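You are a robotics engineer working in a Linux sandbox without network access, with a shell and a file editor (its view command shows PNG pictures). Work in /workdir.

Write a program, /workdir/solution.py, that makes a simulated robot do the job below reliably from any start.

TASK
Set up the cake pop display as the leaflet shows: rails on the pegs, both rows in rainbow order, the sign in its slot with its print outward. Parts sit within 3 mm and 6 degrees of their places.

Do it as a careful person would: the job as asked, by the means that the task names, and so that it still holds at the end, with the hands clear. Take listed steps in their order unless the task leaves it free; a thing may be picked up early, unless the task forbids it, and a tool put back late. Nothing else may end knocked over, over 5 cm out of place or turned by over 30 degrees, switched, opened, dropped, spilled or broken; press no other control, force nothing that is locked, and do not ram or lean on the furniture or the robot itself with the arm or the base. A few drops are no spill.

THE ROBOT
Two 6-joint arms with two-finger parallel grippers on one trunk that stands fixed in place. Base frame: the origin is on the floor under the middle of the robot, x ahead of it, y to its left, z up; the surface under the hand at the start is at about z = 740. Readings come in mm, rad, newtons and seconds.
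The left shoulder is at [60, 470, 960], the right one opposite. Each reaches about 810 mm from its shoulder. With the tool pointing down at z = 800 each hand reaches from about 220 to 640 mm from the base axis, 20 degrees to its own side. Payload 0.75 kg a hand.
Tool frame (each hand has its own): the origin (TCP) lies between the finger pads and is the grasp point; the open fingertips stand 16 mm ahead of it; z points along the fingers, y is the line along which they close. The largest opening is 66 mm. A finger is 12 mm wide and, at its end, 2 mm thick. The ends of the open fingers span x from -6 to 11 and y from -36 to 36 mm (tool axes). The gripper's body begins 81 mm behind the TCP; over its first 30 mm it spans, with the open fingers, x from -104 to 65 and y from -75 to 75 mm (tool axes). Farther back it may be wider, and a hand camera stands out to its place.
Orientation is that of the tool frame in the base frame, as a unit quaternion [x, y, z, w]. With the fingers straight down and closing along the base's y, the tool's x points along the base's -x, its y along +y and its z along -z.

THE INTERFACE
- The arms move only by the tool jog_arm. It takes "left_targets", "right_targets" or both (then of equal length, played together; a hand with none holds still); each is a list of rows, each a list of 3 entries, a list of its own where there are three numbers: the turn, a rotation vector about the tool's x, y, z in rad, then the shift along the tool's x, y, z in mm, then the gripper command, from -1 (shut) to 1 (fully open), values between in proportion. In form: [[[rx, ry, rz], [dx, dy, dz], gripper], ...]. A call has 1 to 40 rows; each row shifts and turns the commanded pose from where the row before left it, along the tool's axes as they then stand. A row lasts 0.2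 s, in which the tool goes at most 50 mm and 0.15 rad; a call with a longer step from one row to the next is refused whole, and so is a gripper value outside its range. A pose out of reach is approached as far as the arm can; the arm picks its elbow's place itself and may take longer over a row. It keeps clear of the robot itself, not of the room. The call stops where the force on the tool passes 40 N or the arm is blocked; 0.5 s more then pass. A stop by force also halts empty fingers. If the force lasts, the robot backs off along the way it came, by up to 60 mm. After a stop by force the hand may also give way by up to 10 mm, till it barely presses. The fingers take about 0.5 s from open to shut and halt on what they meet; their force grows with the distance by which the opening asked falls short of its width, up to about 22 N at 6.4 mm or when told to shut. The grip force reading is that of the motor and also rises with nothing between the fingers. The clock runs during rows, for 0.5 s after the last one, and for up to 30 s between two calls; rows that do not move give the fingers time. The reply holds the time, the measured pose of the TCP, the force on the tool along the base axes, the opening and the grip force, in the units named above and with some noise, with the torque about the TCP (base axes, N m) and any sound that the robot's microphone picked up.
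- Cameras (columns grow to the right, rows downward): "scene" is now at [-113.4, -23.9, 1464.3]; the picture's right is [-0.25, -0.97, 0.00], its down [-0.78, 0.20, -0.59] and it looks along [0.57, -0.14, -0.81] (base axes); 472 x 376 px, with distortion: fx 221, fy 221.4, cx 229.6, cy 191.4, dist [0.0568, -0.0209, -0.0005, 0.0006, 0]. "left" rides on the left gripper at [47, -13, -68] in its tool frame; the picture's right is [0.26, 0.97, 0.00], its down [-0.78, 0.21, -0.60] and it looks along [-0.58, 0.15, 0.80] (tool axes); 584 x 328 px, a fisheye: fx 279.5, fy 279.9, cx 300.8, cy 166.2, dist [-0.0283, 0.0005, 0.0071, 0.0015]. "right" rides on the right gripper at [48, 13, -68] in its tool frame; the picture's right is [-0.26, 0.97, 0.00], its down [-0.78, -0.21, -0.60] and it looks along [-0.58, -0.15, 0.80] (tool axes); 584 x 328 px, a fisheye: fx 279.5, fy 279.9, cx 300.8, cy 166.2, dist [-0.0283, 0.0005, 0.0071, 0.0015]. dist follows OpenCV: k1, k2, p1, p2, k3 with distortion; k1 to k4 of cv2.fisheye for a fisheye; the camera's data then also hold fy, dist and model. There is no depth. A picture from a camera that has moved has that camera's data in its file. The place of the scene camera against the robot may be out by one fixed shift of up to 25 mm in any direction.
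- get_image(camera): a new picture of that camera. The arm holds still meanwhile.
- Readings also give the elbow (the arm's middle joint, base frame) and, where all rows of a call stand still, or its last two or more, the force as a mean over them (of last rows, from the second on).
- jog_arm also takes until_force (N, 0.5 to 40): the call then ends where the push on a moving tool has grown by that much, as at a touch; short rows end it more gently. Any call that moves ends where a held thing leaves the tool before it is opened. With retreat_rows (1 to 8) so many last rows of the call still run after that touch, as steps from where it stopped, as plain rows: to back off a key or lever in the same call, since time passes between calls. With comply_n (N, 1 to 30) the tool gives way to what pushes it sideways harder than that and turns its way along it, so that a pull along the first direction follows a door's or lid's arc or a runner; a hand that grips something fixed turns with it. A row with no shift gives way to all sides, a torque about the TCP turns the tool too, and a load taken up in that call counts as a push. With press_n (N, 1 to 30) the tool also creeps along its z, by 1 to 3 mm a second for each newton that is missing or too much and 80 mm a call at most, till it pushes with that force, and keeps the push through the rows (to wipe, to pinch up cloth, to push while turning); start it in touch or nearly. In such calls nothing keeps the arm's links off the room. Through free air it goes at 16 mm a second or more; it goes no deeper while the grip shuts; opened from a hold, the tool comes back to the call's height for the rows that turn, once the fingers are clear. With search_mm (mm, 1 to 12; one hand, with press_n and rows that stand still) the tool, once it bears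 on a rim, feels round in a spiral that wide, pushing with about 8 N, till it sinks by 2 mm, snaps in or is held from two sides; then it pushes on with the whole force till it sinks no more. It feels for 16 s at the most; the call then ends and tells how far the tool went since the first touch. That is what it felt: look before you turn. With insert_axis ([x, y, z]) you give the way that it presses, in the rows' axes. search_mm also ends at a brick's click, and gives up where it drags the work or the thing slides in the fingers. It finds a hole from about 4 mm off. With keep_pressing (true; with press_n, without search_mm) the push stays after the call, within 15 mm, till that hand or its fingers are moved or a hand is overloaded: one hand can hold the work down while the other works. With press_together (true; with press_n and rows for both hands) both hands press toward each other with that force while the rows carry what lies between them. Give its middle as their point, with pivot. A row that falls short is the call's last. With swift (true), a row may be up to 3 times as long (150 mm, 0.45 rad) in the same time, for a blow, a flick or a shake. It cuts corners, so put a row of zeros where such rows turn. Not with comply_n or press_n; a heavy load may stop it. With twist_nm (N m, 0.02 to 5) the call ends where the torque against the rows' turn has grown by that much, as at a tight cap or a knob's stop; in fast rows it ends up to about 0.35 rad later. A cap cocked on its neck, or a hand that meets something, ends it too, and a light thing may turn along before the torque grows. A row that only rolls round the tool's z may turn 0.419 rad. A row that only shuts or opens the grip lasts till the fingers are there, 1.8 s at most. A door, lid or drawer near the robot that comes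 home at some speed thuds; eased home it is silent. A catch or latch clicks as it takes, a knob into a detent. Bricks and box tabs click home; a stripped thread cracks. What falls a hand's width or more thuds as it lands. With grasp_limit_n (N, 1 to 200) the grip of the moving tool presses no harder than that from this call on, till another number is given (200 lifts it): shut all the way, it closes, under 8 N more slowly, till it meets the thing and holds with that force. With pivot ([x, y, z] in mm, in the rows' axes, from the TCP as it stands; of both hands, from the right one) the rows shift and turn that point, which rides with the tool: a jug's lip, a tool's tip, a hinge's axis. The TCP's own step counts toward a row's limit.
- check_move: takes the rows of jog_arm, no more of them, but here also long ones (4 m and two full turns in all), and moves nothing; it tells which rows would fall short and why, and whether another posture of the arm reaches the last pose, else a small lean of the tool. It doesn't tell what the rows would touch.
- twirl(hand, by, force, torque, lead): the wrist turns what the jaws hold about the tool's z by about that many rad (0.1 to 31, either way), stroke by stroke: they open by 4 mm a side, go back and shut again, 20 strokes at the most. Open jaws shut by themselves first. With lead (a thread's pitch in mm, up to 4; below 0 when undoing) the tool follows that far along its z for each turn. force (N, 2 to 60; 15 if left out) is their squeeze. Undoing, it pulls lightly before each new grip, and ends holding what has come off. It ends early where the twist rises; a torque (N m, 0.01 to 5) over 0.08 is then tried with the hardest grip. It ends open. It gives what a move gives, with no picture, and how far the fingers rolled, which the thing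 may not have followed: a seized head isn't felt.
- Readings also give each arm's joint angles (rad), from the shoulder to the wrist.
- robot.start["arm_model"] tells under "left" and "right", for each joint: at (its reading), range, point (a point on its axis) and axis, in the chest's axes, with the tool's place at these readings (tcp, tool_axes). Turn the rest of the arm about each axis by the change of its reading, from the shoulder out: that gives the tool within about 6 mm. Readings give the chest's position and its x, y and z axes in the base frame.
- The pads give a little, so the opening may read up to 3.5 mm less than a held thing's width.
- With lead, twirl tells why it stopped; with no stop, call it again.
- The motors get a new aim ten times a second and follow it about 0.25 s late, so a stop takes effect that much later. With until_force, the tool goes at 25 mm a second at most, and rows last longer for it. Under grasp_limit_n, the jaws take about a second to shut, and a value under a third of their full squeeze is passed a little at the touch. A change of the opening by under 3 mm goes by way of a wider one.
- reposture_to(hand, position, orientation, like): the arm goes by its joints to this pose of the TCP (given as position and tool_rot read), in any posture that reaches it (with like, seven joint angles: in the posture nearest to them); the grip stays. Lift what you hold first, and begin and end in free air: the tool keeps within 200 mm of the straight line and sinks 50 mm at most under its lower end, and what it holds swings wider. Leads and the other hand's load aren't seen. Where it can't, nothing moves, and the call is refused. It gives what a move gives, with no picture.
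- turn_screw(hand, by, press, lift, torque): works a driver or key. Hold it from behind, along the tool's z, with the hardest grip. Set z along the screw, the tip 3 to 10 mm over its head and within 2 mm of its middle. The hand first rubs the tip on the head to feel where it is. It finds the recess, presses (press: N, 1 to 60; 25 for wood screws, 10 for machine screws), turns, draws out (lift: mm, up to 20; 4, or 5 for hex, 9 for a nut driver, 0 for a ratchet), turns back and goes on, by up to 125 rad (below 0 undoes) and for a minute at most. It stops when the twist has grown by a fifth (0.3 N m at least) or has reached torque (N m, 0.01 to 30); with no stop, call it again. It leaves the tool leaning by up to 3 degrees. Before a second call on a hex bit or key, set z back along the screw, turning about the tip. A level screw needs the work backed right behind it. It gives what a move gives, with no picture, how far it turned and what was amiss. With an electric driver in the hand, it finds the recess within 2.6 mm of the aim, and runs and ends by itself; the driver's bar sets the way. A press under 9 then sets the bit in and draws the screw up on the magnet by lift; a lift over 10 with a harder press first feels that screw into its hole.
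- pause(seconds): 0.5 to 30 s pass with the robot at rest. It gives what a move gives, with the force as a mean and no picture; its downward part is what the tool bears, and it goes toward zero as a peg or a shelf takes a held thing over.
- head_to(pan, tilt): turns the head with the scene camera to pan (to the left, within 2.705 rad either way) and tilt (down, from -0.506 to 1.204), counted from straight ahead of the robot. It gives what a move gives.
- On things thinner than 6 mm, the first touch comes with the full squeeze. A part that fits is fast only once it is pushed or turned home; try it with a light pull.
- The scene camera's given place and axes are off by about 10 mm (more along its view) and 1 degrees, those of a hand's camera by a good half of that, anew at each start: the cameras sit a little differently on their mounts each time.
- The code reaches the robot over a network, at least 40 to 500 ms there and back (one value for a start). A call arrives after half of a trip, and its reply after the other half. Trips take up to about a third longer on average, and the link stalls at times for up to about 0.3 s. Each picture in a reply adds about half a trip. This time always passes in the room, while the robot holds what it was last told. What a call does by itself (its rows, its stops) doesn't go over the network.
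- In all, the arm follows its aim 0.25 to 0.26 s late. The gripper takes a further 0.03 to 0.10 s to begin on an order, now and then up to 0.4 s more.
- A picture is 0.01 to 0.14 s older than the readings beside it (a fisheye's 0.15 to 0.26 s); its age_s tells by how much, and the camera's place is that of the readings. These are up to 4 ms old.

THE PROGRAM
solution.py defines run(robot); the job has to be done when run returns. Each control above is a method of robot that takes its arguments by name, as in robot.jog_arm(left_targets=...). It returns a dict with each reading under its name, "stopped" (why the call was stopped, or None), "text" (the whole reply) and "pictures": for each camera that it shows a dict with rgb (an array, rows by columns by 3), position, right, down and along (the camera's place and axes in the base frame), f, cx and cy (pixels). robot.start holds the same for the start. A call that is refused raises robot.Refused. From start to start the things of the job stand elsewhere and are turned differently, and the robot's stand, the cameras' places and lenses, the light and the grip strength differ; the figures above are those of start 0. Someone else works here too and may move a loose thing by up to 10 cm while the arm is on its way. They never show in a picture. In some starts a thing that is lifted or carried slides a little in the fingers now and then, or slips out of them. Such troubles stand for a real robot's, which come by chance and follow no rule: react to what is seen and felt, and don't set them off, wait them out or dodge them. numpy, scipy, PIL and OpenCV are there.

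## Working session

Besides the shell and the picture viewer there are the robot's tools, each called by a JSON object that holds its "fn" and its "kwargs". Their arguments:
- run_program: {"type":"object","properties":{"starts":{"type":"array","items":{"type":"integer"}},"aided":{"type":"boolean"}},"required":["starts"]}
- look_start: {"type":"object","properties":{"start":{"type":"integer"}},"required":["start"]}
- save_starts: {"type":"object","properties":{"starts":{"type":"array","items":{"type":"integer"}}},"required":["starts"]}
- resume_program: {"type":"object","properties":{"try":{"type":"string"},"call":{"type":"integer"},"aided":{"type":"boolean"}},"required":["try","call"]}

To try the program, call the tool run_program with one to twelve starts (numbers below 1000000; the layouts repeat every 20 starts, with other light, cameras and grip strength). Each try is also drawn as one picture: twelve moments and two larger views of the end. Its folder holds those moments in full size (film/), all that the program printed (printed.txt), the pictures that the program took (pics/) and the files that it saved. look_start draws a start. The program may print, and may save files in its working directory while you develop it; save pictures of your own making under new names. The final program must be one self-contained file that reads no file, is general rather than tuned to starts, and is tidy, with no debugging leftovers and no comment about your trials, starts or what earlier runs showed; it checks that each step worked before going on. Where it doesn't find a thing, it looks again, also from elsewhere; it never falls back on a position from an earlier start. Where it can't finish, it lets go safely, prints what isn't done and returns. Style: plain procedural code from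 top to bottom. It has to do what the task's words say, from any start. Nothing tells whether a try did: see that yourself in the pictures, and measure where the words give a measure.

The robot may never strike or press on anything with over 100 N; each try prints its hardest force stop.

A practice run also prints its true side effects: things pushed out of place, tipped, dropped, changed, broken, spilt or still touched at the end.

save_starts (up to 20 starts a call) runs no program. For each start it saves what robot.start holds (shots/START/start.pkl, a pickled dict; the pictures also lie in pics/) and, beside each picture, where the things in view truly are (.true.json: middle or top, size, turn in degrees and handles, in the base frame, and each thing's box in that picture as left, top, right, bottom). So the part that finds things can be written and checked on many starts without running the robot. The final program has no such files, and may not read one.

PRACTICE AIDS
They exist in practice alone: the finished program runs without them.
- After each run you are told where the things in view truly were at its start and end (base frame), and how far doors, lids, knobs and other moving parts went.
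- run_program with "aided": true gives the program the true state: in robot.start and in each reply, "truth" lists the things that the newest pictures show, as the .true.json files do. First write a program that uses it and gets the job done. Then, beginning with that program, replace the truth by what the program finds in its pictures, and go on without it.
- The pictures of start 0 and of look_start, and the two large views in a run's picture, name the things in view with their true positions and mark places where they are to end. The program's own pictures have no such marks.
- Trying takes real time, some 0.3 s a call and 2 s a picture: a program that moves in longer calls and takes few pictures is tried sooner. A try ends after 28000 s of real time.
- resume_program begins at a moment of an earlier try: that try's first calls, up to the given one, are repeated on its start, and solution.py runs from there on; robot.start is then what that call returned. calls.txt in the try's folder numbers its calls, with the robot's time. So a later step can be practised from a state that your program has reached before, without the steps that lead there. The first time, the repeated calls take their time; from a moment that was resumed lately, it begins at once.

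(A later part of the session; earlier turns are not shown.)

View /workdir/tmp/m.png

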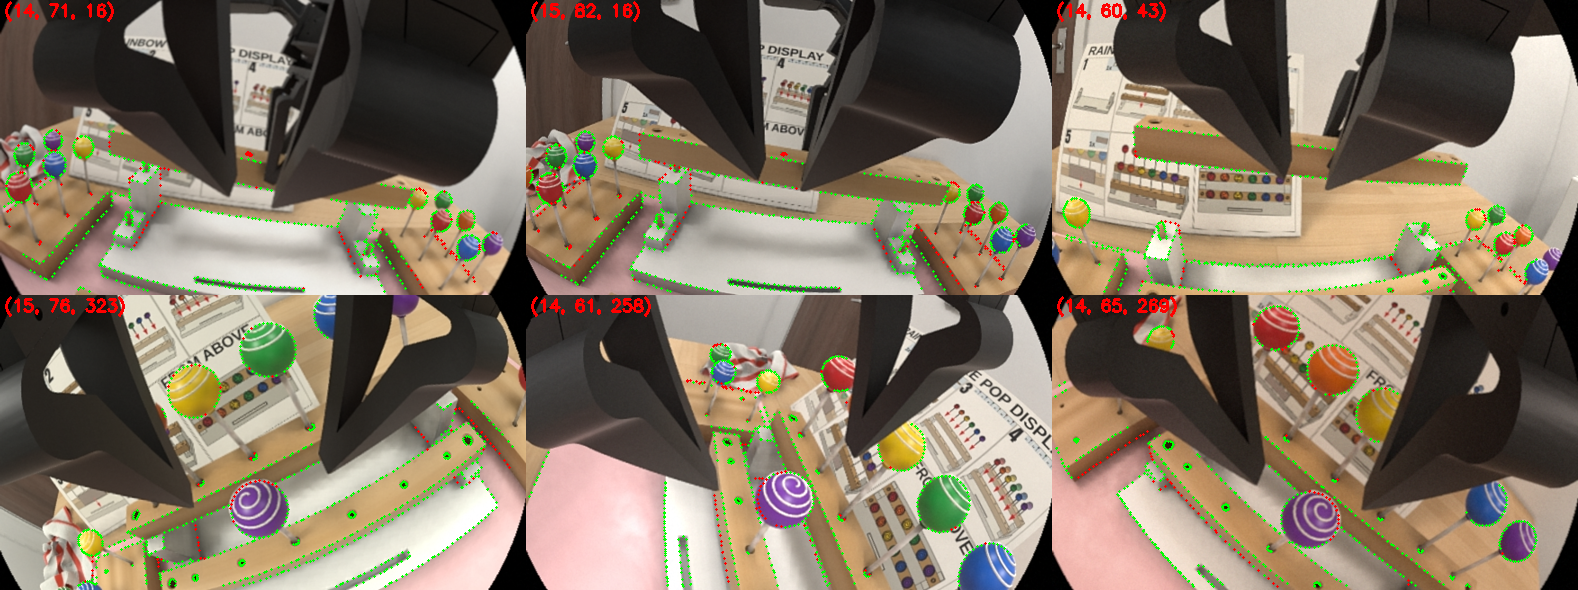

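```bash
cd /workdir; wc -l src/*; cat dev/build.py; cat src/a_head.py src/b_model.py src/c_world.py
```

```text
   70 src/a_head.py
   95 src/b_model.py
  170 src/c_world.py
  321 src/d_see.py
  224 src/e_find.py
  215 src/f_plan.py
  106 src/g_move.py
  532 src/h_job.py
 1733 total
import sys,glob
src=''.join(open(f).read() for f in sorted(glob.glob('/workdir/src/*.py')))
if sys.argv[1:]==['final']:
    src=''.join(l for l in src.splitlines(True) if not l.rstrip().endswith('#DEV'))
else:
    src+=open('/workdir/dev/devlog.py').read()
    for f in sys.argv[1:]: src+='\n'+open(f).read()
open('/workdir/solution.py','w').write(src)
compile(src,'solution.py','exec');print(len(src.splitlines()),'lines')
"""Sets up the cake pop display: rails, back row, front row, sign.

The program keeps a 3-D model of the parts, of the cameras' mounts and of the
arms' errors. Every picture corrects that model along the edges it predicts.
Lengths are in mm; poses are 4 x 4 matrices.
"""
import itertools

import cv2
import numpy as np
from scipy.optimize import linear_sum_assignment
from scipy.spatial.transform import Rotation


def unit(v):
    v = np.asarray(v, float)
    return v / (np.linalg.norm(v, axis=-1, keepdims=True) + 1e-12)


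def pose(shift=(0, 0, 0), turn=(0, 0, 0)):
    T = np.eye(4)
    T[:3, :3] = cv2.Rodrigues(np.array(turn, float))[0]
    T[:3, 3] = shift
    return T


def inv(T):
    return np.linalg.inv(T)


def turn_of(T):
    return Rotation.from_matrix(T[:3, :3]).as_rotvec()


def carry(T, points):
    return np.asarray(points, float) @ T[:3, :3].T + T[:3, 3]


def shifted(T, by):
    return pose(by) @ T


def from_axes(axes, position):
    u, _, vt = np.linalg.svd(np.column_stack(axes))
    T = pose(position)
    T[:3, :3] = u @ vt
    return T


def camera_pose(pic):
    return from_axes([pic["right"], pic["down"], pic["along"]], pic["position"])


def project(pic, P):
    """Pixels of points given in the camera's frame."""
    k = pic["dist"]
    if pic["model"] == "fisheye":
        r = np.hypot(P[..., 0], P[..., 1]) + 1e-9
        a = np.arctan2(r, P[..., 2])
        s = np.minimum(a * a, 2.0)
        gain = a * (1 + s * (k[0] + s * (k[1] + s * (k[2] + s * k[3])))) / r
        x, y = P[..., 0] * gain, P[..., 1] * gain
    else:
        depth = np.maximum(P[..., 2], 1.0)
        a, b = P[..., 0] / depth, P[..., 1] / depth
        s = np.minimum(a * a + b * b, 3.0)
        gain = 1 + s * (k[0] + s * (k[1] + s * k[4]))
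        x = a * gain + 2 * k[2] * a * b + k[3] * (s + 2 * a * a)
        y = b * gain + k[2] * (s + 2 * b * b) + 2 * k[3] * a * b
    return np.stack([pic["f"] * x + pic["cx"], pic["fy"] * y + pic["cy"]], -1)


# ---------------------------------------------------------------- the parts
# Each part's origin is the middle of its foot; x points away from the robot.

HANDS = ("left", "right")
CAMERAS = ("scene",) + HANDS
RAINBOW = {"red": (155, 63, 60), "orange": (188, 108, 64), "yellow": (200, 167, 60),
           "green": (67, 109, 63), "blue": (75, 96, 148), "purple": (107, 70, 121)}
TABLE, DARK = (205, 170, 125), (40, 25, 10)
PINK = ((205, 160, 165), (160, 115, 120))
WOOD = ((200, 163, 118), (135, 98, 70))
WHITE = ((228, 226, 222), (175, 170, 165))
GREY = ((95, 93, 90),) * 2
GROOVE = ((125, 100, 72),) * 2
PRINT = ((135, 90, 115),) * 2
ARCH = ((175, 105, 80),) * 2
BLACK = ((42, 40, 38),) * 2

BOARD_HEIGHT = 748
BALL_HEIGHT, BALL_RADIUS, STICK_RADIUS = 89.5, 14.3, 2.07
WOOD_TOP, HOLE_FLOOR, PEG_Y = 25, 5.5, 142
RAIL_SEATS = {"back": (46.4, 0, 75.3), "front": (-11.6, 0, 33.2)}
SIGN_SEAT = (-56.4, 0, 5)

CORNERS = np.array(list(itertools.product((0, 1), repeat=3)))
EDGES = [(i, i + b) for b in (1, 2, 4) for i in range(8) if not i & b]
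FACES = np.array([[i for i in range(8) if bool(i & b) == side] for b in (4, 2, 1) for side in (False, True)])


def box(xs, ys, zs, colours):
    """Eight corners, with the colours of the top and of the sides."""
    spans = np.array([sorted(xs), sorted(ys), sorted(zs)], float)
    return spans[np.arange(3), CORNERS], colours


def arch_slice(low, high):
    """The part of the sign's printed rainbow between two angles."""
    angles = np.array([low, high])[CORNERS[:, 2]]
    return np.c_[-3.05 + 0.15 * CORNERS[:, 0], 33.5 + 17.8 * (2 * CORNERS[:, 1] - 1) * np.cos(angles),
                 17.3 + 18.2 * np.sin(angles)], ARCH


SHAPES = {
    "board": {"boxes": [box((-160, 160), (-370, 370), (-8, 0), PINK)]},
    "stand": {
        "boxes": [box((-72, 72), (-155, 155), (0, 17.5), WHITE), box((-59.7, -53.1), (-55.7, 55.7), (14, 17.52), GREY)]
        + [box(xs, (s * 131, s * 153), (17.5, top), WHITE)
           for s in (1, -1) for xs, top in (((-34.8, 16.6), 33.2), ((16.6, 69.9), 75.3))],
        "rods": [((x, s * PEG_Y, z), (x, s * PEG_Y, z + 12.5), 3.7, (180, 140, 100))
                 for s in (1, -1) for x, _, z in RAIL_SEATS.values()]},
    "rail": {
        "boxes": [box((-13.9, 13.9), (-154.8, 154.8), (0, WOOD_TOP), WOOD)],
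        "spots": [((0, 115 - 46 * i, WOOD_TOP - 1), 2.4) for i in range(6)]
        + [((0, s * PEG_Y, WOOD_TOP - 1.2), 4.3) for s in (1, -1)]},
    "block": {
        "boxes": [box((-85, 85), (-54.5, 54.5), (0, WOOD_TOP), WOOD)],
        "spots": [((x, y, WOOD_TOP - 1), 2.4) for x in (-60, 0, 60) for y in (-30, 30)]},
    "rest": {"boxes": [box((-22, 22), (-66, 66), (0, 16), WOOD), box((-4.5, 4.5), (-57, 57), (14, 16.02), GROOVE)]},
    "sign": {
        "boxes": [box((-3, 3), (-55, 55), (0, 40), (WHITE[0], (215, 208, 203)))]
        + [box((-3.05, -2.9), word, (19.6, 32.8), PRINT) for word in ((9.7, -17.8), (-22, -50.5))]
        + [arch_slice(low, low + 0.44) for low in (0, 0.44, 0.88)]},
}


def pop_shape(colour):
    ball = (0, 0, BALL_HEIGHT)
    return {"rods": [(ball, ball, BALL_RADIUS, RAINBOW[colour]),
                     ((0, 0, STICK_RADIUS), (0, 0, BALL_HEIGHT - BALL_RADIUS), STICK_RADIUS, (170, 160, 152))]}


def kind_of(name):
    return name.split()[0]


def hole_seats(holder):
    """The poses of pops in a rail or a block, from left to right."""
    return [pose((x, y, HOLE_FLOOR)) for (x, y, _), _ in SHAPES[kind_of(holder)]["spots"][:6]]


FINGER_END = [(16, -1.9, 8.1, 0, 1.3), (-22, -14.8, 15.9, 3.35, 17.4)]
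FINGER_HULL = [(17, -2.7, 9, -0.8, 3.5), (-30, -19, 19, 3, 23), (-48, -28, 33, 3, 30), (-64, -28, 32, 4, 30)]
FINGER_ROOT = [(-20, -20, 21, 0, 21)] + FINGER_HULL[1:]


def fingers(gap, cuts):
    """Both fingers in the tool's frame, from cross-sections: z, two x, two y counted from the pad."""
    boxes = []
    for side in (1, -1):
        for front, back in zip(cuts, cuts[1:]):
            corners = [(cut[1 + i], side * (gap / 2 + cut[3 + j]), cut[0])
                       for i in (0, 1) for j in (0, 1) for cut in (back, front)]
            boxes.append((np.array(corners, float), BLACK))
    return {"boxes": boxes}


# ---------------------------------------------------------------- the model
# A tree of frames. Each has six error terms (turn, shift) in one covariance.

FRAMES = {}
THINGS = []
LOST = []
ARMS = {}
STATE = {}


def new_terms(sigmas):
    n = len(STATE["cov"])
    terms = slice(n, n + len(sigmas))
    STATE["cov"] = np.pad(STATE["cov"], (0, len(sigmas)))
    STATE["cov"][terms, terms] = np.diag(np.square(sigmas))
    return terms


def set_frame(name, parent, local, sigmas=(0,) * 6, shape=None):
    """Puts a frame at a pose in its parent and forgets what was known of its error."""
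    if name not in FRAMES:
        FRAMES[name] = {"terms": new_terms(np.zeros(6)), "shape": SHAPES.get(kind_of(name), {})}
    frame = FRAMES[name]
    frame.update(parent=parent, local=local, shape=shape or frame["shape"])
    STATE["cov"][frame["terms"], :] = 0
    STATE["cov"][:, frame["terms"]] = 0
    loosen(name, sigmas)


def loosen(name, sigmas):
    terms = FRAMES[name]["terms"]
    STATE["cov"][terms, terms] += np.diag(np.square(sigmas))


def lineage(name):
    while name:
        yield name
        name = FRAMES[name]["parent"]


def where(name):
    T = np.eye(4)
    for link in lineage(name):
        T = FRAMES[link]["local"] @ T
    return T


def correct(change):
    for frame in FRAMES.values():
        d = change[frame["terms"]]
        frame["local"] = frame["local"] @ pose(d[3:], d[:3])
    for hand, arm in ARMS.items():
        arm["errors"] = arm["errors"] + change[arm["terms"]].reshape(2, 6)
        FRAMES[hand]["local"] = links(hand, true_joints(hand))[5]


def remember():
    return (STATE["cov"].copy(), {name: dict(frame) for name, frame in FRAMES.items()},
            {hand: arm["errors"] for hand, arm in ARMS.items()})


def restore(memory):
    cov, frames, errors = memory
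    STATE["cov"] = np.pad(cov, (0, len(STATE["cov"]) - len(cov)))
    for name, frame in frames.items():
        FRAMES[name].update(frame)
    for hand in HANDS:
        ARMS[hand]["errors"] = errors[hand]


# ---------------------------------------------------------------- the arms
# A joint's true angle is its reading, a fixed offset and a part that wanders with the posture.

JOINTS = [0, 1, 3, 4, 5, 6]
AXES = (2, 1, 1, 2, 1, 2)
OFFSETS = np.array([0.025, 0.018, 0.025, 0.05, 0.04, 0.05])
WANDER = np.array([0.004, 0.005, 0.006, 0.008, 0.008, 0.008])
FRICTION = np.array([0.003, 0.017, 0.007, 0.005, 0.0035, 0.004])


def spin(axis, angles):
    T = np.tile(np.eye(4), np.shape(angles) + (1, 1))
    i, j = (axis + 1) % 3, (axis + 2) % 3
    T[..., i, i] = T[..., j, j] = np.cos(angles)
    T[..., j, i], T[..., i, j] = np.sin(angles), -np.sin(angles)
    return T


def links(hand, q):
    """The frames of the six joints; the last one is the tool's."""
    upper, fore, wrist = ARMS[hand]["lengths"]
    T, frames = pose(ARMS[hand]["shoulder"]), []
    for j, length in enumerate((0, 0, upper, fore, 0, wrist)):
        T = T @ pose((0, 0, length)) @ spin(AXES[j], q[..., j])
        frames.append(T)
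    return frames


def joints_for(hand, T):
    """The joint angles for tool poses. Out of reach, the elbow comes out straight."""
    upper, fore, wrist = ARMS[hand]["lengths"]
    x, y, z = np.moveaxis(T[..., :3, 3] - wrist * T[..., :3, 2] - ARMS[hand]["shoulder"], -1, 0)
    bend = np.arccos(np.clip((x * x + y * y + z * z - upper ** 2 - fore ** 2) / (2 * upper * fore), -1, 1))
    lift = np.arctan2(np.hypot(x, y), z) - np.arctan2(fore * np.sin(bend), upper + fore * np.cos(bend))
    waist = np.arctan2(y, x)
    M = spin(1, -lift - bend) @ spin(2, -waist) @ T
    return np.stack([waist, lift, bend, np.arctan2(M[..., 1, 2], M[..., 0, 2]),
                     np.arccos(np.clip(M[..., 2, 2], -1, 1)), np.arctan2(M[..., 2, 1], -M[..., 2, 0])], -1)


def true_joints(hand):
    return ARMS[hand]["q"] + ARMS[hand]["errors"].sum(0)


def reach_to(hand, T):
    return np.linalg.norm(T[:2, 3] - ARMS[hand]["shoulder"][:2])


def joint_effects(hand, q, point):
    """For each joint, the turn of the tool and the shift of a point on it."""
    frames = links(hand, q)
    axes = np.array([T[:3, k] for T, k in zip(frames, AXES)])
    return axes, np.cross(axes, [point - T[:3, 3] for T in frames])


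def error_jacobian(hand):
    tool = where(hand)
    turns, shifts = joint_effects(hand, true_joints(hand), tool[:3, 3])
    return np.tile(np.hstack([turns @ tool[:3, :3], shifts @ tool[:3, :3]]).T, 2)


def add_arm(hand, start):
    model = start["arm_model"][hand]
    points = np.array(model["point"], float) + start["chest position"]
    tool = from_axes(model["tool_axes"], np.add(model["tcp"], start["chest position"]))
    bones = np.diff([points[1], points[3], points[5], tool[:3, 3]], axis=0)
    arm = ARMS[hand] = {"shoulder": points[1], "lengths": np.linalg.norm(bones, axis=1)}
    q = joints_for(hand, tool)
    turns, shifts = joint_effects(hand, q, tool[:3, 3])
    signs = np.sign((turns * np.array(model["axis"])[JOINTS]).sum(1))
    terms = new_terms(np.r_[OFFSETS, WANDER])
    arm.update(q=q, aim=q, signs=signs, zero=q - signs * np.array(model["at"])[JOINTS], terms=terms,
               errors=np.zeros((2, 6)), friction=FRICTION, opening=66, gap=66)
    offsets = slice(terms.start, terms.start + 6)
    STATE["cov"][offsets, offsets] = inv(np.diag(OFFSETS ** -2) + shifts @ shifts.T / 5 ** 2)


def arm_shape(hand):
    """The arm's links and the gripper's body in the tool's frame, as far as they hide things."""
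    frames = links(hand, true_joints(hand))
    shoulder, elbow, wrist = carry(inv(frames[5]), [T[:3, 3] for T in frames[1:4]])
    return {"boxes": [box((-33, 33), (-82, 82), (-115, -62), BLACK), box((-106, 68), (-36, 36), (-128, -66), BLACK)],
            "rods": [(a, b, 45, BLACK[0]) for a, b in ((shoulder, elbow), (elbow, wrist), (wrist, (0, 0, -140)))]}


def take_readings(reply):
    for hand, arm in ARMS.items():
        q = arm["zero"] + arm["signs"] * np.array(reply[hand + "_joint angles"])[JOINTS]
        tcp = links(hand, q)[5][:3, 3]
        q += np.linalg.pinv(joint_effects(hand, q, tcp)[1].T) @ np.clip(reply[hand + "_position"] - tcp, -1, 1)
        kept = np.exp(-2 * np.linalg.norm(q - arm["q"]) - 0.02)
        wander = slice(arm["terms"].start + 6, arm["terms"].stop)
        STATE["cov"][wander, :] *= kept
        STATE["cov"][:, wander] *= kept
        STATE["cov"][wander, wander] += np.diag((1 - kept ** 2) * WANDER ** 2)
        arm.update(q=q, gap=reply[hand + "_finger_gap"], errors=arm["errors"] * [[1], [kept]])
        set_frame(hand, None, links(hand, true_joints(hand))[5], shape=fingers(arm["gap"], FINGER_HULL))
        set_frame(hand + " arm", hand, np.eye(4), shape=arm_shape(hand))
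```

```bash
cd /workdir; cat src/d_see.py src/e_find.py
```

```text
# ---------------------------------------------------------------- seeing

TONES = np.array([[0.22, 0.22, 0.22], [1, -1, 0], [0.5, 0.5, -1]], np.float32)
UNTRACKED = 999


def picture(robot, camera):
    pic = robot.get_image(camera=camera)["pictures"][camera]
    if camera == "scene":
        FRAMES["scene"]["local"] = camera_pose(pic)
    return prepared(pic, camera)


def prepared(pic, camera):
    """A picture with a copy that is rid of thin bright lines, such as the icing, and a map of its dark parts."""
    soft = cv2.GaussianBlur(pic["rgb"].astype(np.float32), (0, 0), 0.7)
    disc = cv2.getStructuringElement(cv2.MORPH_ELLIPSE, (7, 7))
    plain = soft if camera == "scene" else cv2.morphologyEx(soft, cv2.MORPH_OPEN, disc)
    dark = cv2.erode(soft.max(2), disc) < 0.45 * np.percentile(soft.max(2), 95)
    tones = np.dstack([soft @ TONES.T, plain @ TONES.T])
    return dict(pic, camera=camera, soft=soft, plain=plain, dark=dark, tones=tones)


def lens_of(pic):
    return where(pic["camera"] + " lens")


def solids(names, view):
    """The boxes, rods and holes of the named things, in the camera's frame. Sticks only hide things."""
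    boxes, rods, spots = [], [], []
    for owner, name in enumerate(names):
        T = inv(view) @ where(name)
        shape = FRAMES[name]["shape"]
        boxes += [(carry(T, corners), colours, owner) for corners, colours in shape.get("boxes", ())]
        rods += [(carry(T, a), carry(T, b), r, colour, owner if r > STICK_RADIUS else UNTRACKED)
                 for a, b, r, colour in shape.get("rods", ())]
        spots += [(carry(T, centre), T[:3, :3], r, owner) for centre, r in shape.get("spots", ())]
    return boxes, rods, spots


def cast(scene, rays):
    """Depth, colour and owner of what each ray from the camera meets first."""
    boxes, rods, spots = scene
    depth = np.full(len(rays), 5000.0)
    colour = np.tile(np.array(TABLE, float), (len(rays), 1))
    who = np.full(len(rays), -1)
    for corners, (top, side), owner in boxes:
        quads = corners[FACES]
        normals = np.cross(quads[:, 3] - quads[:, 0], quads[:, 2] - quads[:, 1])
        normals *= np.sign(((quads.mean(1) - corners.mean(0)) * normals).sum(1))[:, None]
        slope = normals @ rays.T + 1e-9
        reach = (normals * quads.mean(1)).sum(1)[:, None] / slope
        enter = np.where(slope < 0, reach, 0).max(0)
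        hit = (enter < np.where(slope > 0, reach, 1e9).min(0)) & (enter < depth) & (enter > 0)
        depth[hit], who[hit] = enter[hit], owner
        colour[hit] = np.where((reach[5, hit] == enter[hit])[:, None], top, side)
    for centre, axes, r, owner in spots:
        reach = (centre @ axes[:, 2]) / (rays @ axes[:, 2] + 1e-9)
        inside = reach * (reach - 2 * (rays @ centre)) + centre @ centre < r * r
        colour[inside & (who == owner)] = DARK
    for a, b, r, tint, owner in rods:
        axis = b - a
        ra, rb = rays @ a, rays @ axis
        s = np.clip((ra * rb - a @ axis) / (axis @ axis - rb * rb + 1e-9), 0, 1)
        along = ra + s * rb
        inside = r * r - (a @ a + s * (2 * a @ axis + s * (axis @ axis)) - along * along)
        reach = along - np.sqrt(np.maximum(inside, 0))
        hit = (inside > 0) & (reach < depth) & (reach > 0)
        depth[hit], colour[hit], who[hit] = reach[hit], tint, owner
    return depth, colour, who


def contours(scene):
    """Points on all edges and outlines, each with the step to its neighbour and its owner."""
    boxes, rods, spots = scene
    lines = [(c[i], c[j], owner) for c, _, owner in boxes for i, j in EDGES]
    rings = [(centre, axes[:, 0] * r, axes[:, 1] * r, owner) for centre, axes, r, owner in spots
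             if np.linalg.norm(centre) < 200 * r and unit(centre) @ axes[:, 2] < -0.38]
    for a, b, r, _, owner in rods:
        if owner == UNTRACKED or np.linalg.norm(a) > 150 * r:
            continue
        is_ball = np.array_equal(a, b)
        side = unit(np.cross(a, (0, 1, 0) if is_ball else b - a)) * r
        if not is_ball:
            lines += [(a + side, b + side, owner), (a - side, b - side, owner)]
        for centre in (a,) if is_ball else (a, b):
            shrink = max(1 - r * r / (centre @ centre), 0.01)
            across = side * shrink ** 0.5
            rings.append((centre * shrink, across, np.cross(unit(centre), across), owner))
    points, steps, owners = [np.zeros((0, 3))], [np.zeros((0, 3))], []
    for a, b, owner in lines:
        n = int(np.linalg.norm(b - a) * 0.4973) + 1
        points.append(a + np.outer((np.arange(n) + 0.5) / n, b - a))
        steps.append(np.tile((b - a) / n, (n, 1)))
        owners += [owner] * n
    for centre, u, v, owner in rings:
        n = 12 if u @ u < 40 else 40
        angle = np.arange(n) * 2 * np.pi / n
        points.append(centre + np.outer(np.cos(angle), u) + np.outer(np.sin(angle), v))
        steps.append(5 * unit(np.outer(-np.sin(angle), u) + np.outer(np.cos(angle), v)))
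        owners += [owner] * n
    return np.vstack(points), np.vstack(steps), np.array(owners, int)


def in_picture(pic, uv, margin):
    rows, cols = pic["rgb"].shape[:2]
    inside = np.all((uv > margin) & (uv < np.array([cols, rows]) - 1 - margin), -1)
    if pic["model"] == "fisheye":
        inside &= np.hypot(uv[..., 0] - pic["cx"], uv[..., 1] - pic["cy"]) < 1.04 * pic["f"] - margin
    return inside


def pixels_of(pic, P):
    """The rows and the columns nearest to points given in the camera's frame."""
    uv = np.clip(project(pic, P), 0, np.array(pic["dark"].shape[::-1]) - 1).round().astype(int)
    return uv[..., 1], uv[..., 0]


def behind_robot(pic, P):
    """Which points an arm hides: its outline is drawn generously, so the picture has to be dark there too."""
    robot = solids([*HANDS] + [hand + " arm" for hand in HANDS if hand != pic["camera"]], lens_of(pic))
    return (cast(robot, unit(P))[0] < np.linalg.norm(P, axis=1)) & pic["dark"][pixels_of(pic, P)]


def expected_edges(pic, names, screens):
    """The visible edge points of the named things, and the change of colour across each."""
    view = lens_of(pic)
    P, steps, owner = contours(solids(names, view))
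    uv = project(pic, P)
    tangent = (project(pic, P + 0.1 * steps) - uv) * 10
    spacing = 6 if pic["model"] == "fisheye" else 2.5
    keep = in_picture(pic, uv, 3) & (P[:, 2] > 10)
    keep &= np.arange(len(P)) * 0.618034 % 1 < np.linalg.norm(tangent, axis=1) / spacing
    P, uv, owner, tangent = P[keep], uv[keep], owner[keep], unit(tangent[keep])
    normal = tangent[:, ::-1] * (1, -1)
    flow = np.stack([project(pic, P + 0.1 * e) - uv for e in np.eye(3)], -1) * 10
    aside = np.einsum("nij,nj->ni", np.linalg.pinv(flow), normal)
    rays = unit(np.vstack([P, P + aside, P - aside]))
    depth, colour, who = (np.split(v, 3) for v in cast(solids(names + screens, view), rays))
    step = (colour[1] - colour[2]) @ TONES.T
    keep = (depth[0] > np.linalg.norm(P, axis=1) - 3) & (np.linalg.norm(step, axis=1) > 15)
    iced = np.array([kind_of(name) == "pop" for name in names])[owner, None]
    step = np.hstack([step * ~iced, step * iced])
    keep &= ~behind_robot(pic, rays * np.hstack(depth)[:, None]).reshape(3, -1).any(0)
    keep &= ((who[1] == owner) | (who[2] == owner)) & (np.maximum(who[1], who[2]) < len(names))
    edges = {"P": P, "uv": uv, "owner": owner, "normal": normal, "flow": flow,
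             "step": step / (np.square(step).sum(1, keepdims=True) + 1e-9)}
    return {key: value[keep] for key, value in edges.items()}


def pixel_jacobian(edges, camera, names):
    """How each edge point moves in the picture with each error term."""
    J = np.zeros((len(edges["P"]), 2, len(STATE["cov"])))
    to_camera = inv(where(camera))
    chains = [set(lineage(name)) for name in names]
    mount = set(lineage(camera))
    for link in mount.union(*chains):
        sign = np.array([(link in chain) - (link in mount) for chain in chains])[edges["owner"]]
        rows = np.nonzero(sign)[0]
        T = to_camera @ where(link)
        flow = edges["flow"][rows] * sign[rows, None, None]
        lever = (edges["P"][rows] - T[:3, 3])[:, None]
        part = np.concatenate([np.cross(lever, flow) @ T[:3, :3], flow @ T[:3, :3]], -1)
        if link in ARMS:
            J[rows, :, ARMS[link]["terms"]] = part @ error_jacobian(link)
        else:
            J[rows, :, FRAMES[link]["terms"]] = part
    return J


def sample(image, uv):
    uv = uv.astype(np.float32)
    return cv2.remap(image, uv[..., 0], uv[..., 1], cv2.INTER_LINEAR, borderMode=cv2.BORDER_REPLICATE)


def search(tones, edges, J):
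    """Coarse alignment: tries many likely errors and narrows down on those that fit best."""
    some = slice(None, None, len(J) // 350 + 1)
    uv, normal, step = (edges[key][some] for key in ("uv", "normal", "step"))
    values, vectors = np.linalg.eigh(STATE["cov"])
    root = vectors * np.sqrt(np.maximum(values, 0))
    moves = J[some].reshape(-1, len(root)) @ root
    modes = np.linalg.eigh(moves.T @ moves)[1][:, -9:]
    moves = (moves @ modes).T
    rng = np.random.default_rng(0)
    best, spread = np.zeros((1, 9)), np.ones(9)
    size = np.sqrt(np.square(moves).sum(1) / len(uv)) + 1e-6
    for blur in (12, 8, 8, 5, 5, 3, 3, 2):
        if blur > max(0.8 * np.linalg.norm(size), 3):
            continue
        tries = np.vstack([best, best[rng.integers(len(best), size=500)] + rng.normal(size=(500, 9)) * spread])
        at = uv + (tries @ moves).reshape(len(tries), -1, 2)
        soft = cv2.GaussianBlur(tones, (0, 0), 0.55 * blur)
        match = np.einsum("tnc,nc->tn", sample(soft, at + blur * normal) - sample(soft, at - blur * normal), step)
        score = np.clip(match, -0.3, 0.8).mean(1) - 0.002 * np.square(tries).sum(1)
        best = tries[np.argsort(-score)[:25]]
        spread = np.minimum(0.4 * blur / size, 0.5)
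    return root @ modes @ best[:3].mean(0)


def refine(tones, edges, J, moved, widths):
    """Fine alignment on the nearest edges of the right colours. Gives change, covariance and hits."""
    offsets = np.arange(-12, 12.1, 0.5)
    normal = edges["normal"][:, None]
    at = edges["uv"][:, None] + offsets[:, None] * normal
    strip = sum(sample(tones, at + k * normal[..., ::-1] * (1, -1)) for k in (-1, 0, 1)) / 3
    level = np.einsum("noc,nc->no", strip, edges["step"])
    slope = level[:, 4:] - level[:, :-4]
    before, mid, after = slope[:, :-2], slope[:, 1:-1], slope[:, 2:]
    strength = np.where((mid > before) & (mid >= after) & (mid > 0.12), np.minimum(mid, 0.6), 0)
    place = offsets[3:-3] + 0.25 * np.clip((after - before) / (abs(2 * mid - before - after) + 1e-9), -1, 1)
    H = np.einsum("ni,nik->nk", edges["normal"], J)
    used = H.any(0)
    H, spread, rows = H[:, used], STATE["cov"][:, used], np.arange(len(H))
    change = np.zeros_like(moved)
    for width in widths:
        guess = H @ change[used]
        pick = (strength / (1 + np.square((place - guess[:, None]) / (1.5 * width)))).argmax(1)
        found = place[rows, pick]
        weighted = H.T * (strength[rows, pick] / (1 + np.square((found - guess) / width)) ** 2)
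        information = weighted @ H
        system = np.eye(len(information)) + information @ spread[used]
        change = spread @ np.linalg.solve(system, weighted @ (found + H @ moved[used])) - moved
    cov = STATE["cov"] - spread @ np.linalg.solve(system, information) @ spread.T
    near = 1.1 + 0.35 * np.linalg.norm(edges["flow"][:, 0], axis=1)
    return change, (cov + cov.T) / 2, (strength[rows, pick] > 0) & (abs(found - H @ change[used]) < near)


def agreement(edges, hits, view, names):
    """For each thing with all that it bears, the share of the edges that were found, along its worse axis."""
    across = np.einsum("ni,nij->nj", edges["normal"], edges["flow"]) @ view[:3, :3].T
    shares = {}
    for name in names:
        own = np.array([name in lineage(other) for other in names])[edges["owner"]]
        weights = np.square(unit(across[own] @ where(name)[:3, :2]))
        shares[name] = ((hits[own] @ weights + 1.5) / (weights.sum(0) + 3)).min()
    return shares


def align(pic, names, screens=()):
    """Corrects the model with a picture. Gives the agreement of each named thing with it."""
    camera = pic["camera"] + " lens"
    tones = pic["tones"]
    moved = np.zeros(len(STATE["cov"]))
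    searched = False
    for turn in range(4):
        edges = expected_edges(pic, names, list(screens))
        if len(edges["P"]) < 12:
            return dict.fromkeys(names, 0.5)
        J = pixel_jacobian(edges, camera, names)
        flat = J.reshape(-1, len(moved))
        doubt = np.sqrt(((flat @ STATE["cov"]) * flat).reshape(len(J), -1).sum(1))
        if turn == 0 and np.percentile(doubt, 70) > 3:
            change, searched = search(tones, edges, J), True
        else:
            widths = (5, 3.5, 2.5, 1.7, 1.2) if turn == searched else (2, 1.3, 1, 1)
            change, cov, hits = refine(tones, edges, J, moved, widths)
        correct(change)
        moved += change
        if turn > searched and abs(J @ change).max() < 2:
            break
    STATE["cov"] = cov
    STATE["shown"] = (edges["uv"] + J @ change, hits, edges, J, change, moved)  #DEV
    return agreement(edges, hits, where(camera), names)


def find_ball(pic, name):
    """Shifts a held pop to where its ball shows: first by its hue, then by its outline, without the icing."""
    rgb = pic["plain"] + 8
    to_camera = inv(lens_of(pic)) @ where(name)
    best = carry(to_camera, (0, 0, BALL_HEIGHT))
    hue = unit(np.median(sample(rgb, project(pic, best + grid(6, 6, 1))[None])[0], axis=0))
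    unlike = np.minimum(np.linalg.norm(unit(rgb) - hue, axis=2) / np.linalg.norm(hue - 3 ** -0.5), 1)
    angles = np.linspace(0, 2 * np.pi, 48, endpoint=False)[:, None, None]
    cube = np.mgrid[-7:8, -7:8, -7:8].reshape(3, -1).T
    for step, image in [(1.0, unlike[..., None])] + 3 * [(0.14, rgb)]:
        centres = best + step * (cube * (1, 1, 0) + 3 * cube[:, 2:] * unit(best))
        side = unit(np.cross(centres, (0, 1, 0)))
        rim = np.cos(angles) * side + np.sin(angles) * np.cross(unit(centres), side)
        rim /= np.sqrt(1 - BALL_RADIUS ** 2 / np.square(centres).sum(1, keepdims=True))
        inner, outer = (sample(image, project(pic, centres + rim * (BALL_RADIUS + way * (0.3 + 0.5 * step))))
                        for way in (-1, 1))
        contrast = np.sqrt(np.linalg.norm(outer - inner, axis=2)) if image is rgb else outer - inner
        best = centres[contrast.mean(0).argmax()]
    STATE["rim"] = project(pic, best + rim[:, contrast.mean(0).argmax()] * BALL_RADIUS)  #DEV
    FRAMES[name]["local"] = FRAMES[name]["local"] @ pose(carry(inv(to_camera), best) - (0, 0, BALL_HEIGHT))


def find_tip(pic, name, level, reach):
    """Turns a held pop about its ball to where its pale stick ends over the wood. Gives whether that is plain."""
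    ball = where(name) @ pose((0, 0, BALL_HEIGHT))
    length = np.clip(ball[2, 3] - level, 60, BALL_HEIGHT) - STICK_RADIUS
    ball = inv(lens_of(pic)) @ ball
    rgb = pic["soft"] + 1
    around = sample(rgb, project(pic, carry(ball, grid(14, 14, 1) - (0, 0, length)))[None])[0]
    pale = (rgb[..., 2] - np.percentile(around[:, 2] / around[:, 0], 30) * rgb[..., 0]) / np.median(around[:, 0])
    angles = np.linspace(-1, 1, 5)[:, None, None]
    others = solids([other for other in THINGS if kind_of(other) == "pop" and other != name], lens_of(pic))
    best = np.array([0, 0, -length])
    for half, step, cap in ((reach, 0.75, 0.12), (1.2, 0.15, 1)):
        ends = best + grid(half, half, step)
        axis = unit(ends) @ ball[:3, :3].T
        line = ball[:3, 3] + axis * (length - np.arange(0, 33, 4))[:, None, None]
        side = unit(np.cross(line[0], axis))
        rim = np.cos(angles) * np.cross(side, unit(line[0])) + np.sin(angles) * side
        inside, left, right, within, beyond = (sample(pale, project(pic, points)) for points in (
            line, line + 3.2 * side, line - 3.2 * side, line[0] + 1.1 * rim, line[0] + 3 * rim))
        shaft = np.clip(inside - np.maximum(left, right), 0, cap)[:5].mean(0)
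        tip = np.clip(within - beyond, -cap, cap)
        shows = in_picture(pic, project(pic, line[0]), 3) & (cast(others, unit(line[0]))[2] < 0)
        score = shows + shaft + tip.mean(0) + tip.min(0) + np.minimum(inside, 0.1).mean(0)
        k = (score - 0.002 * np.linalg.norm(ends[:, :2], axis=1)).argmax()
        best = ends[k]
    STATE["tip"] = (shaft[k], 0, inside[2:, k].min(), tip[:, k].min(), best, project(pic, line[0, k] + 2.07 * rim[:, k]))  #DEV
    if not shows[k] or shaft[k] < 0.04 or tip[:, k].min() < 0.035 or inside[2:, k].min() < 0.03:
        return False
    turn = pose((0, 0, BALL_HEIGHT), np.cross((0, 0, -1), unit(best))) @ pose((0, 0, -BALL_HEIGHT))
    FRAMES[name]["local"] = FRAMES[name]["local"] @ turn
    return True


# ---------------------------------------------------------------- finding things

LOOSE = ("stand", "rail 1", "rail 2", "block 1", "block 2", "rest")
FOUND = (0.001, 0.001, 0.025, 4, 4, 0.3)
IN_HOLE = (0.03, 0.03, 0, 0, 0, 0.7)
IN_SLOT = (0.005, 0.04, 0.01, 0.7, 1, 0.7)
FALLEN = (0.03, 0.1, 0.03, 3, 3, 3)


def grid(half_x, half_y, step):
    x, y = np.mgrid[-half_x:half_x + 0.1:step, -half_y:half_y + 0.1:step]
    return np.stack([x, y, 0 * x], -1).reshape(-1, 3)


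def sweep(pic, name, shifts, turns, blur_mm):
    """Tries a thing at many shifts and turns in its plane, and leaves it at the best."""
    frame = FRAMES[name]
    around, to_camera = frame["local"], inv(lens_of(pic)) @ where(name)
    blur = max(blur_mm * pic["f"] / np.linalg.norm(to_camera[:3, 3]), 1.0)
    tones = cv2.GaussianBlur(pic["tones"], (0, 0), 0.5 * blur)
    family = [other for other in THINGS if name in lineage(other) and (name != "board" or other == name)]
    moves = (shifts @ to_camera[:3, :3].T).astype(np.float32)[:, None]
    best = (-1.0, around)
    for turn in turns:
        frame["local"] = around @ spin(2, turn)
        edges = expected_edges(pic, family + ["board"] * (name != "board"), [])
        own = np.nonzero(edges["owner"] < len(family))[0]
        own = own[::len(own) // 110 + 1]
        if len(own) < 8:
            continue
        at = project(pic, edges["P"][own].astype(np.float32) + moves)
        aside = blur * edges["normal"][own]
        match = np.einsum("tnc,nc->tn", sample(tones, at + aside) - sample(tones, at - aside), edges["step"][own])
        balance = np.square(edges["normal"][own])
        score = np.clip(match, -0.3, 0.6) @ (balance / (balance.sum(0) + 2)).mean(1)
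        if score.max() > best[0]:
            best = (score.max(), around @ pose(shifts[score.argmax()]) @ spin(2, turn))
    frame["local"] = best[1]


def half_size(name):
    return FRAMES[name]["shape"]["boxes"][0][0].max(0)[:2]


def free_shifts(name, shifts, others):
    """Those shifts of a thing that don't put it on one of the others."""
    for other in others:
        apart = abs(carry(inv(where(other)) @ where(name), shifts)[:, :2])
        shifts = shifts[(apart > half_size(other) + half_size(name) - 12).any(1)]
    return shifts


def find(pic, name, half_x, half_y, half_turn, others):
    """Searches a picture for a thing, round the place that it has in the model."""
    shifts = free_shifts(name, grid(half_x, half_y, 8), others)
    sweep(pic, name, shifts, np.arange(-half_turn, half_turn + 0.01, 0.06), 8)
    sweep(pic, name, grid(9, 9, 1.5), np.arange(-0.04, 0.05, 0.02), 5)
    loosen(name, FOUND)


def ball_colour(pic, centre):
    """The most vivid colour round a point of the room, as a unit vector; zero where it can't be seen."""
    P = carry(inv(lens_of(pic)), centre)
    if behind_robot(pic, P[None])[0] or not in_picture(pic, project(pic, P), 4):
        return np.zeros(3)
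    soft = cv2.GaussianBlur(pic["rgb"], (0, 0), 3 * pic["f"] / np.linalg.norm(P))
    colours = unit(sample(soft, project(pic, P + grid(6, 6, 2))[None])[0])
    return unit(np.median(colours[np.argsort(colours.sum(1))[:30]], axis=0))


def sort_pops(pics):
    """Tells the twelve pops in the blocks apart by colour. Gives whether all were plain to see."""
    holes = [(block, seat) for block in ("block 1", "block 2") for seat in hole_seats(block)]
    seen = unit([sum(ball_colour(pic, carry(where(block) @ seat, (0, 0, BALL_HEIGHT))) for pic in pics)
                 for block, seat in holes])
    pops = [(colour, number) for colour in RAINBOW for number in (1, 2)]
    misfit = np.array([np.linalg.norm(seen - unit(RAINBOW[colour]), axis=1) for colour, _ in pops])
    rows, chosen = linear_sum_assignment(misfit ** 2)
    STATE["likeness"] = (misfit[rows, chosen].max(), misfit, chosen, seen[chosen])  #DEV
    if misfit[rows, chosen].max() > 0.3:
        return False
    for (colour, number), hole in zip(pops, chosen):
        THINGS.append(f"pop {colour} {number}")
        set_frame(THINGS[-1], *holes[hole], IN_HOLE, pop_shape(colour))
    return True


def find_everything(pic):
    """Builds the model of the table from one picture. Gives whether all parts were found."""
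    THINGS[:] = ["board"]
    set_frame("board", None, pose((420, 0, BOARD_HEIGHT)), (0.002, 0.002, 0.02, 25, 25, 1.5))
    find(pic, "board", 128, 168, 0.24, [])
    doubt = STATE["cov"]
    for _ in range(2):
        align(pic, THINGS)
        STATE["cov"] = doubt
    for name in LOOSE:
        others = THINGS[1:]
        THINGS.append(name)
        set_frame(name, "board", np.eye(4))
        if name == "rest":
            THINGS.append("sign")
            set_frame("sign", "rest", pose((0, 0, HOLE_FLOOR)), IN_SLOT)
        find(pic, name, 168, 352, 0.12, others)
    shares = align(pic, THINGS)
    STATE["shares"] = shares  #DEV
    return min(shares[name] for name in LOOSE) > 0.35


def traces(pic, colour):
    """A map of where a picture looks more like a colour than the model explains, and the model's depth."""
    pixels = np.stack(np.indices(pic["dark"].shape)[::-1], -1).reshape(-1, 2)
    rays = np.tile([0.0, 0.0, 1.0], (len(pixels), 1))
    for _ in range(20):
        rays[:, :2] += (pixels - project(pic, rays)) / pic["f"]
    depth, drawn, who = cast(solids(THINGS, lens_of(pic)), unit(rays))
    hues = unit(pic["soft"] + 1).reshape(-1, 3)
    shown = in_picture(pic, pixels, 1) & ~behind_robot(pic, unit(rays) * depth[:, None])
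    usual, unexplained = {colour: unit(colour)}, np.zeros(len(hues))
    for tint in map(tuple, np.unique(drawn[shown][::23], axis=0)):
        own = (drawn == tint).all(1) & shown
        usual[tint] = np.median(hues[own], axis=0)
        unexplained[own] = np.linalg.norm(hues[own] - usual[tint], axis=1)
    most = np.where((who < 0) & (colour in WOOD), 0, 1)  # the table is of wood too
    trace = shown * np.clip((unexplained - np.linalg.norm(hues - usual[colour], axis=1)) / 0.08, -1, most)
    return trace.reshape(pic["dark"].shape), depth.reshape(pic["dark"].shape)


def best_fit(pics, colour, half_length, half_width, start, spans):
    """The pose, within some turns and shifts of the first, at which a bar along y covers most traces of its colour."""
    maps = [traces(pic, colour) for pic in pics]
    along, across, _ = grid(half_length - 3, half_width - 3, 6)[::1 + 4 * (half_length > half_width)].T[..., None]
    rng = np.random.default_rng(0)
    tries = rng.uniform(-1, 1, (20000, 6))
    for spread in (0.3, 0.25, 0.2, 0.15, 0.12, 0.09, 0.07, 0.05, 0.03, 0.02, 0.01):
        turns, shifts = np.hsplit(np.clip(tries, -1, 1) * spans, 2)
        axes = Rotation.from_rotvec(turns).apply((0, 1, 0))
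        lowest = carry(inv(where("board")) @ start, shifts)[:, 2] - half_length * abs(axes[:, 2])
        score = 0.1 * np.minimum(lowest - 4, 0)
        for pic, (trace, depth) in zip(pics, maps):
            T = inv(lens_of(pic)) @ start
            middle, axis = carry(T, shifts)[:, None], (axes @ T[:3, :3].T)[:, None]
            side = np.cross(middle, axis)
            P = middle + along * axis + across * unit(side)
            at, distance = pixels_of(pic, P), np.linalg.norm(P, axis=2)
            area = np.linalg.norm(side, axis=2) * (T[:3, 3] @ T[:3, 3]) / distance ** 3
            score += (trace[at] * area * (distance < depth[at] + 10)).mean(1)
        best = np.argsort(-score)[:60]
        noise = rng.normal(size=(3000, 6)) * rng.uniform(0, 1, (3000, 6)) ** 2 * spread * (2, 2, 2, 1, 1, 1)
        tries = np.vstack([tries[best], tries[rng.choice(best, 3000)] + noise])
    return start @ pose(shifts[best[0]], turns[best[0]]), score.max()


def empty_holes(holders):
    taken = [where(name)[:3, 3] for name in THINGS if FRAMES[name]["parent"] in holders]
    return [(holder, seat) for holder in holders for seat in hole_seats(holder)
            if all(np.linalg.norm(foot - (where(holder) @ seat)[:3, 3]) > 15 for foot in taken)]


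def find_lost_pop(pics, name):
    """Searches round a pop's last place for its ball. Gives whether it was found."""
    start = pose((*where(name)[:2, 3], BOARD_HEIGHT + 90))
    ball, score = best_fit(pics, RAINBOW[name.split()[1]], 12, 12, start, (0, 0, 0, 260, 260, 90))
    note("ball", name, ball[:3, 3].round(), round(score, 2))  #DEV
    for holder, seat in empty_holes([other for other in THINGS if kind_of(other) in ("rail", "block")]):
        if score > 1 and np.linalg.norm(carry(where(holder) @ seat, (0, 0, BALL_HEIGHT)) - ball[:3, 3]) < 16:
            set_frame(name, holder, seat, IN_HOLE)
            return True
    return False


def find_lost_bar(pics, name):
    """Tries a rail or the sign in its seats, and a rail also where loose wood shows. Gives whether it was found."""
    if name == "sign":
        tries = [("rest", pose(at)) for at in ((0, 0, HOLE_FLOOR), (5, 0, 16), (-5, 0, 16))]
        tries.append(("stand", pose(SIGN_SEAT)))
    else:
        last = where(name)
        start = pose((*last[:2, 3], BOARD_HEIGHT + 65)) @ spin(2, np.arctan2(last[1, 0], last[0, 0]))
        middle, _ = best_fit(pics, WOOD[0], 156, 18, start, (0.25, 0, 0.35, 110, 70, 60))
        sight = unit((middle - lens_of(pics[0]))[:3, 3] * (1, 0, 1))
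        holder = "stand" if middle[2, 3] > BOARD_HEIGHT + WOOD_TOP else "board"
        tries = [("stand", pose(seat)) for seat in RAIL_SEATS.values()]
        tries += [(holder, inv(where(holder)) @ shifted(middle, step * sight - (0, 0, WOOD_TOP / 2)))
                  for step in range(-18, 19, 6)]
    memory, best = remember(), (0.52 if name == "sign" else 0.55, None)
    for holder, local in tries:
        set_frame(name, holder, local, FALLEN)
        nearest_first = sorted(pics, key=lambda pic: np.linalg.norm((lens_of(pic) - where(name))[:3, 3]))
        share = np.mean([align(pic, THINGS + [name])[name] for pic in nearest_first])
        apart = all(np.linalg.norm((where(other) - where(name))[:3, 3]) > 20
                    for other in THINGS if kind_of(other) == kind_of(name))
        note("try", name, holder, FRAMES[name]["local"][:3, 3].round(), round(share, 2), apart)  #DEV
        if apart and share > best[0] + 0.03:
            best = (share, (holder, FRAMES[name]["local"]))
        restore(memory)
    if best[1]:
        set_frame(name, *best[1], FALLEN)
    return bool(best[1])


def add_cameras(start):
    """Sets up the cameras' mounts; those of the hands are measured against the fingers."""
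    set_frame("scene", None, camera_pose(start["pictures"]["scene"]))
    set_frame("scene lens", "scene", np.eye(4), (0.02, 0.02, 0.02, 16, 16, 28))
    for hand in HANDS:
        pic = prepared(start["pictures"][hand], hand)
        pic["dark"][:] = False
        set_frame(hand + " lens", hand, inv(where(hand)) @ camera_pose(pic), (0.012, 0.012, 0.012, 4, 4, 9))
        set_frame("tips", hand, np.eye(4), shape=fingers(ARMS[hand]["gap"], FINGER_END))
        set_frame("roots", hand, np.eye(4), shape=fingers(ARMS[hand]["gap"], FINGER_ROOT))
        align(pic, ["tips"], ["roots"])


def new_model(start):
    for store in (FRAMES, THINGS, LOST, ARMS, STATE):
        store.clear()
    STATE["cov"] = np.zeros((0, 0))
    for hand in HANDS:
        add_arm(hand, start)
    take_readings(start)
    add_cameras(start)
```

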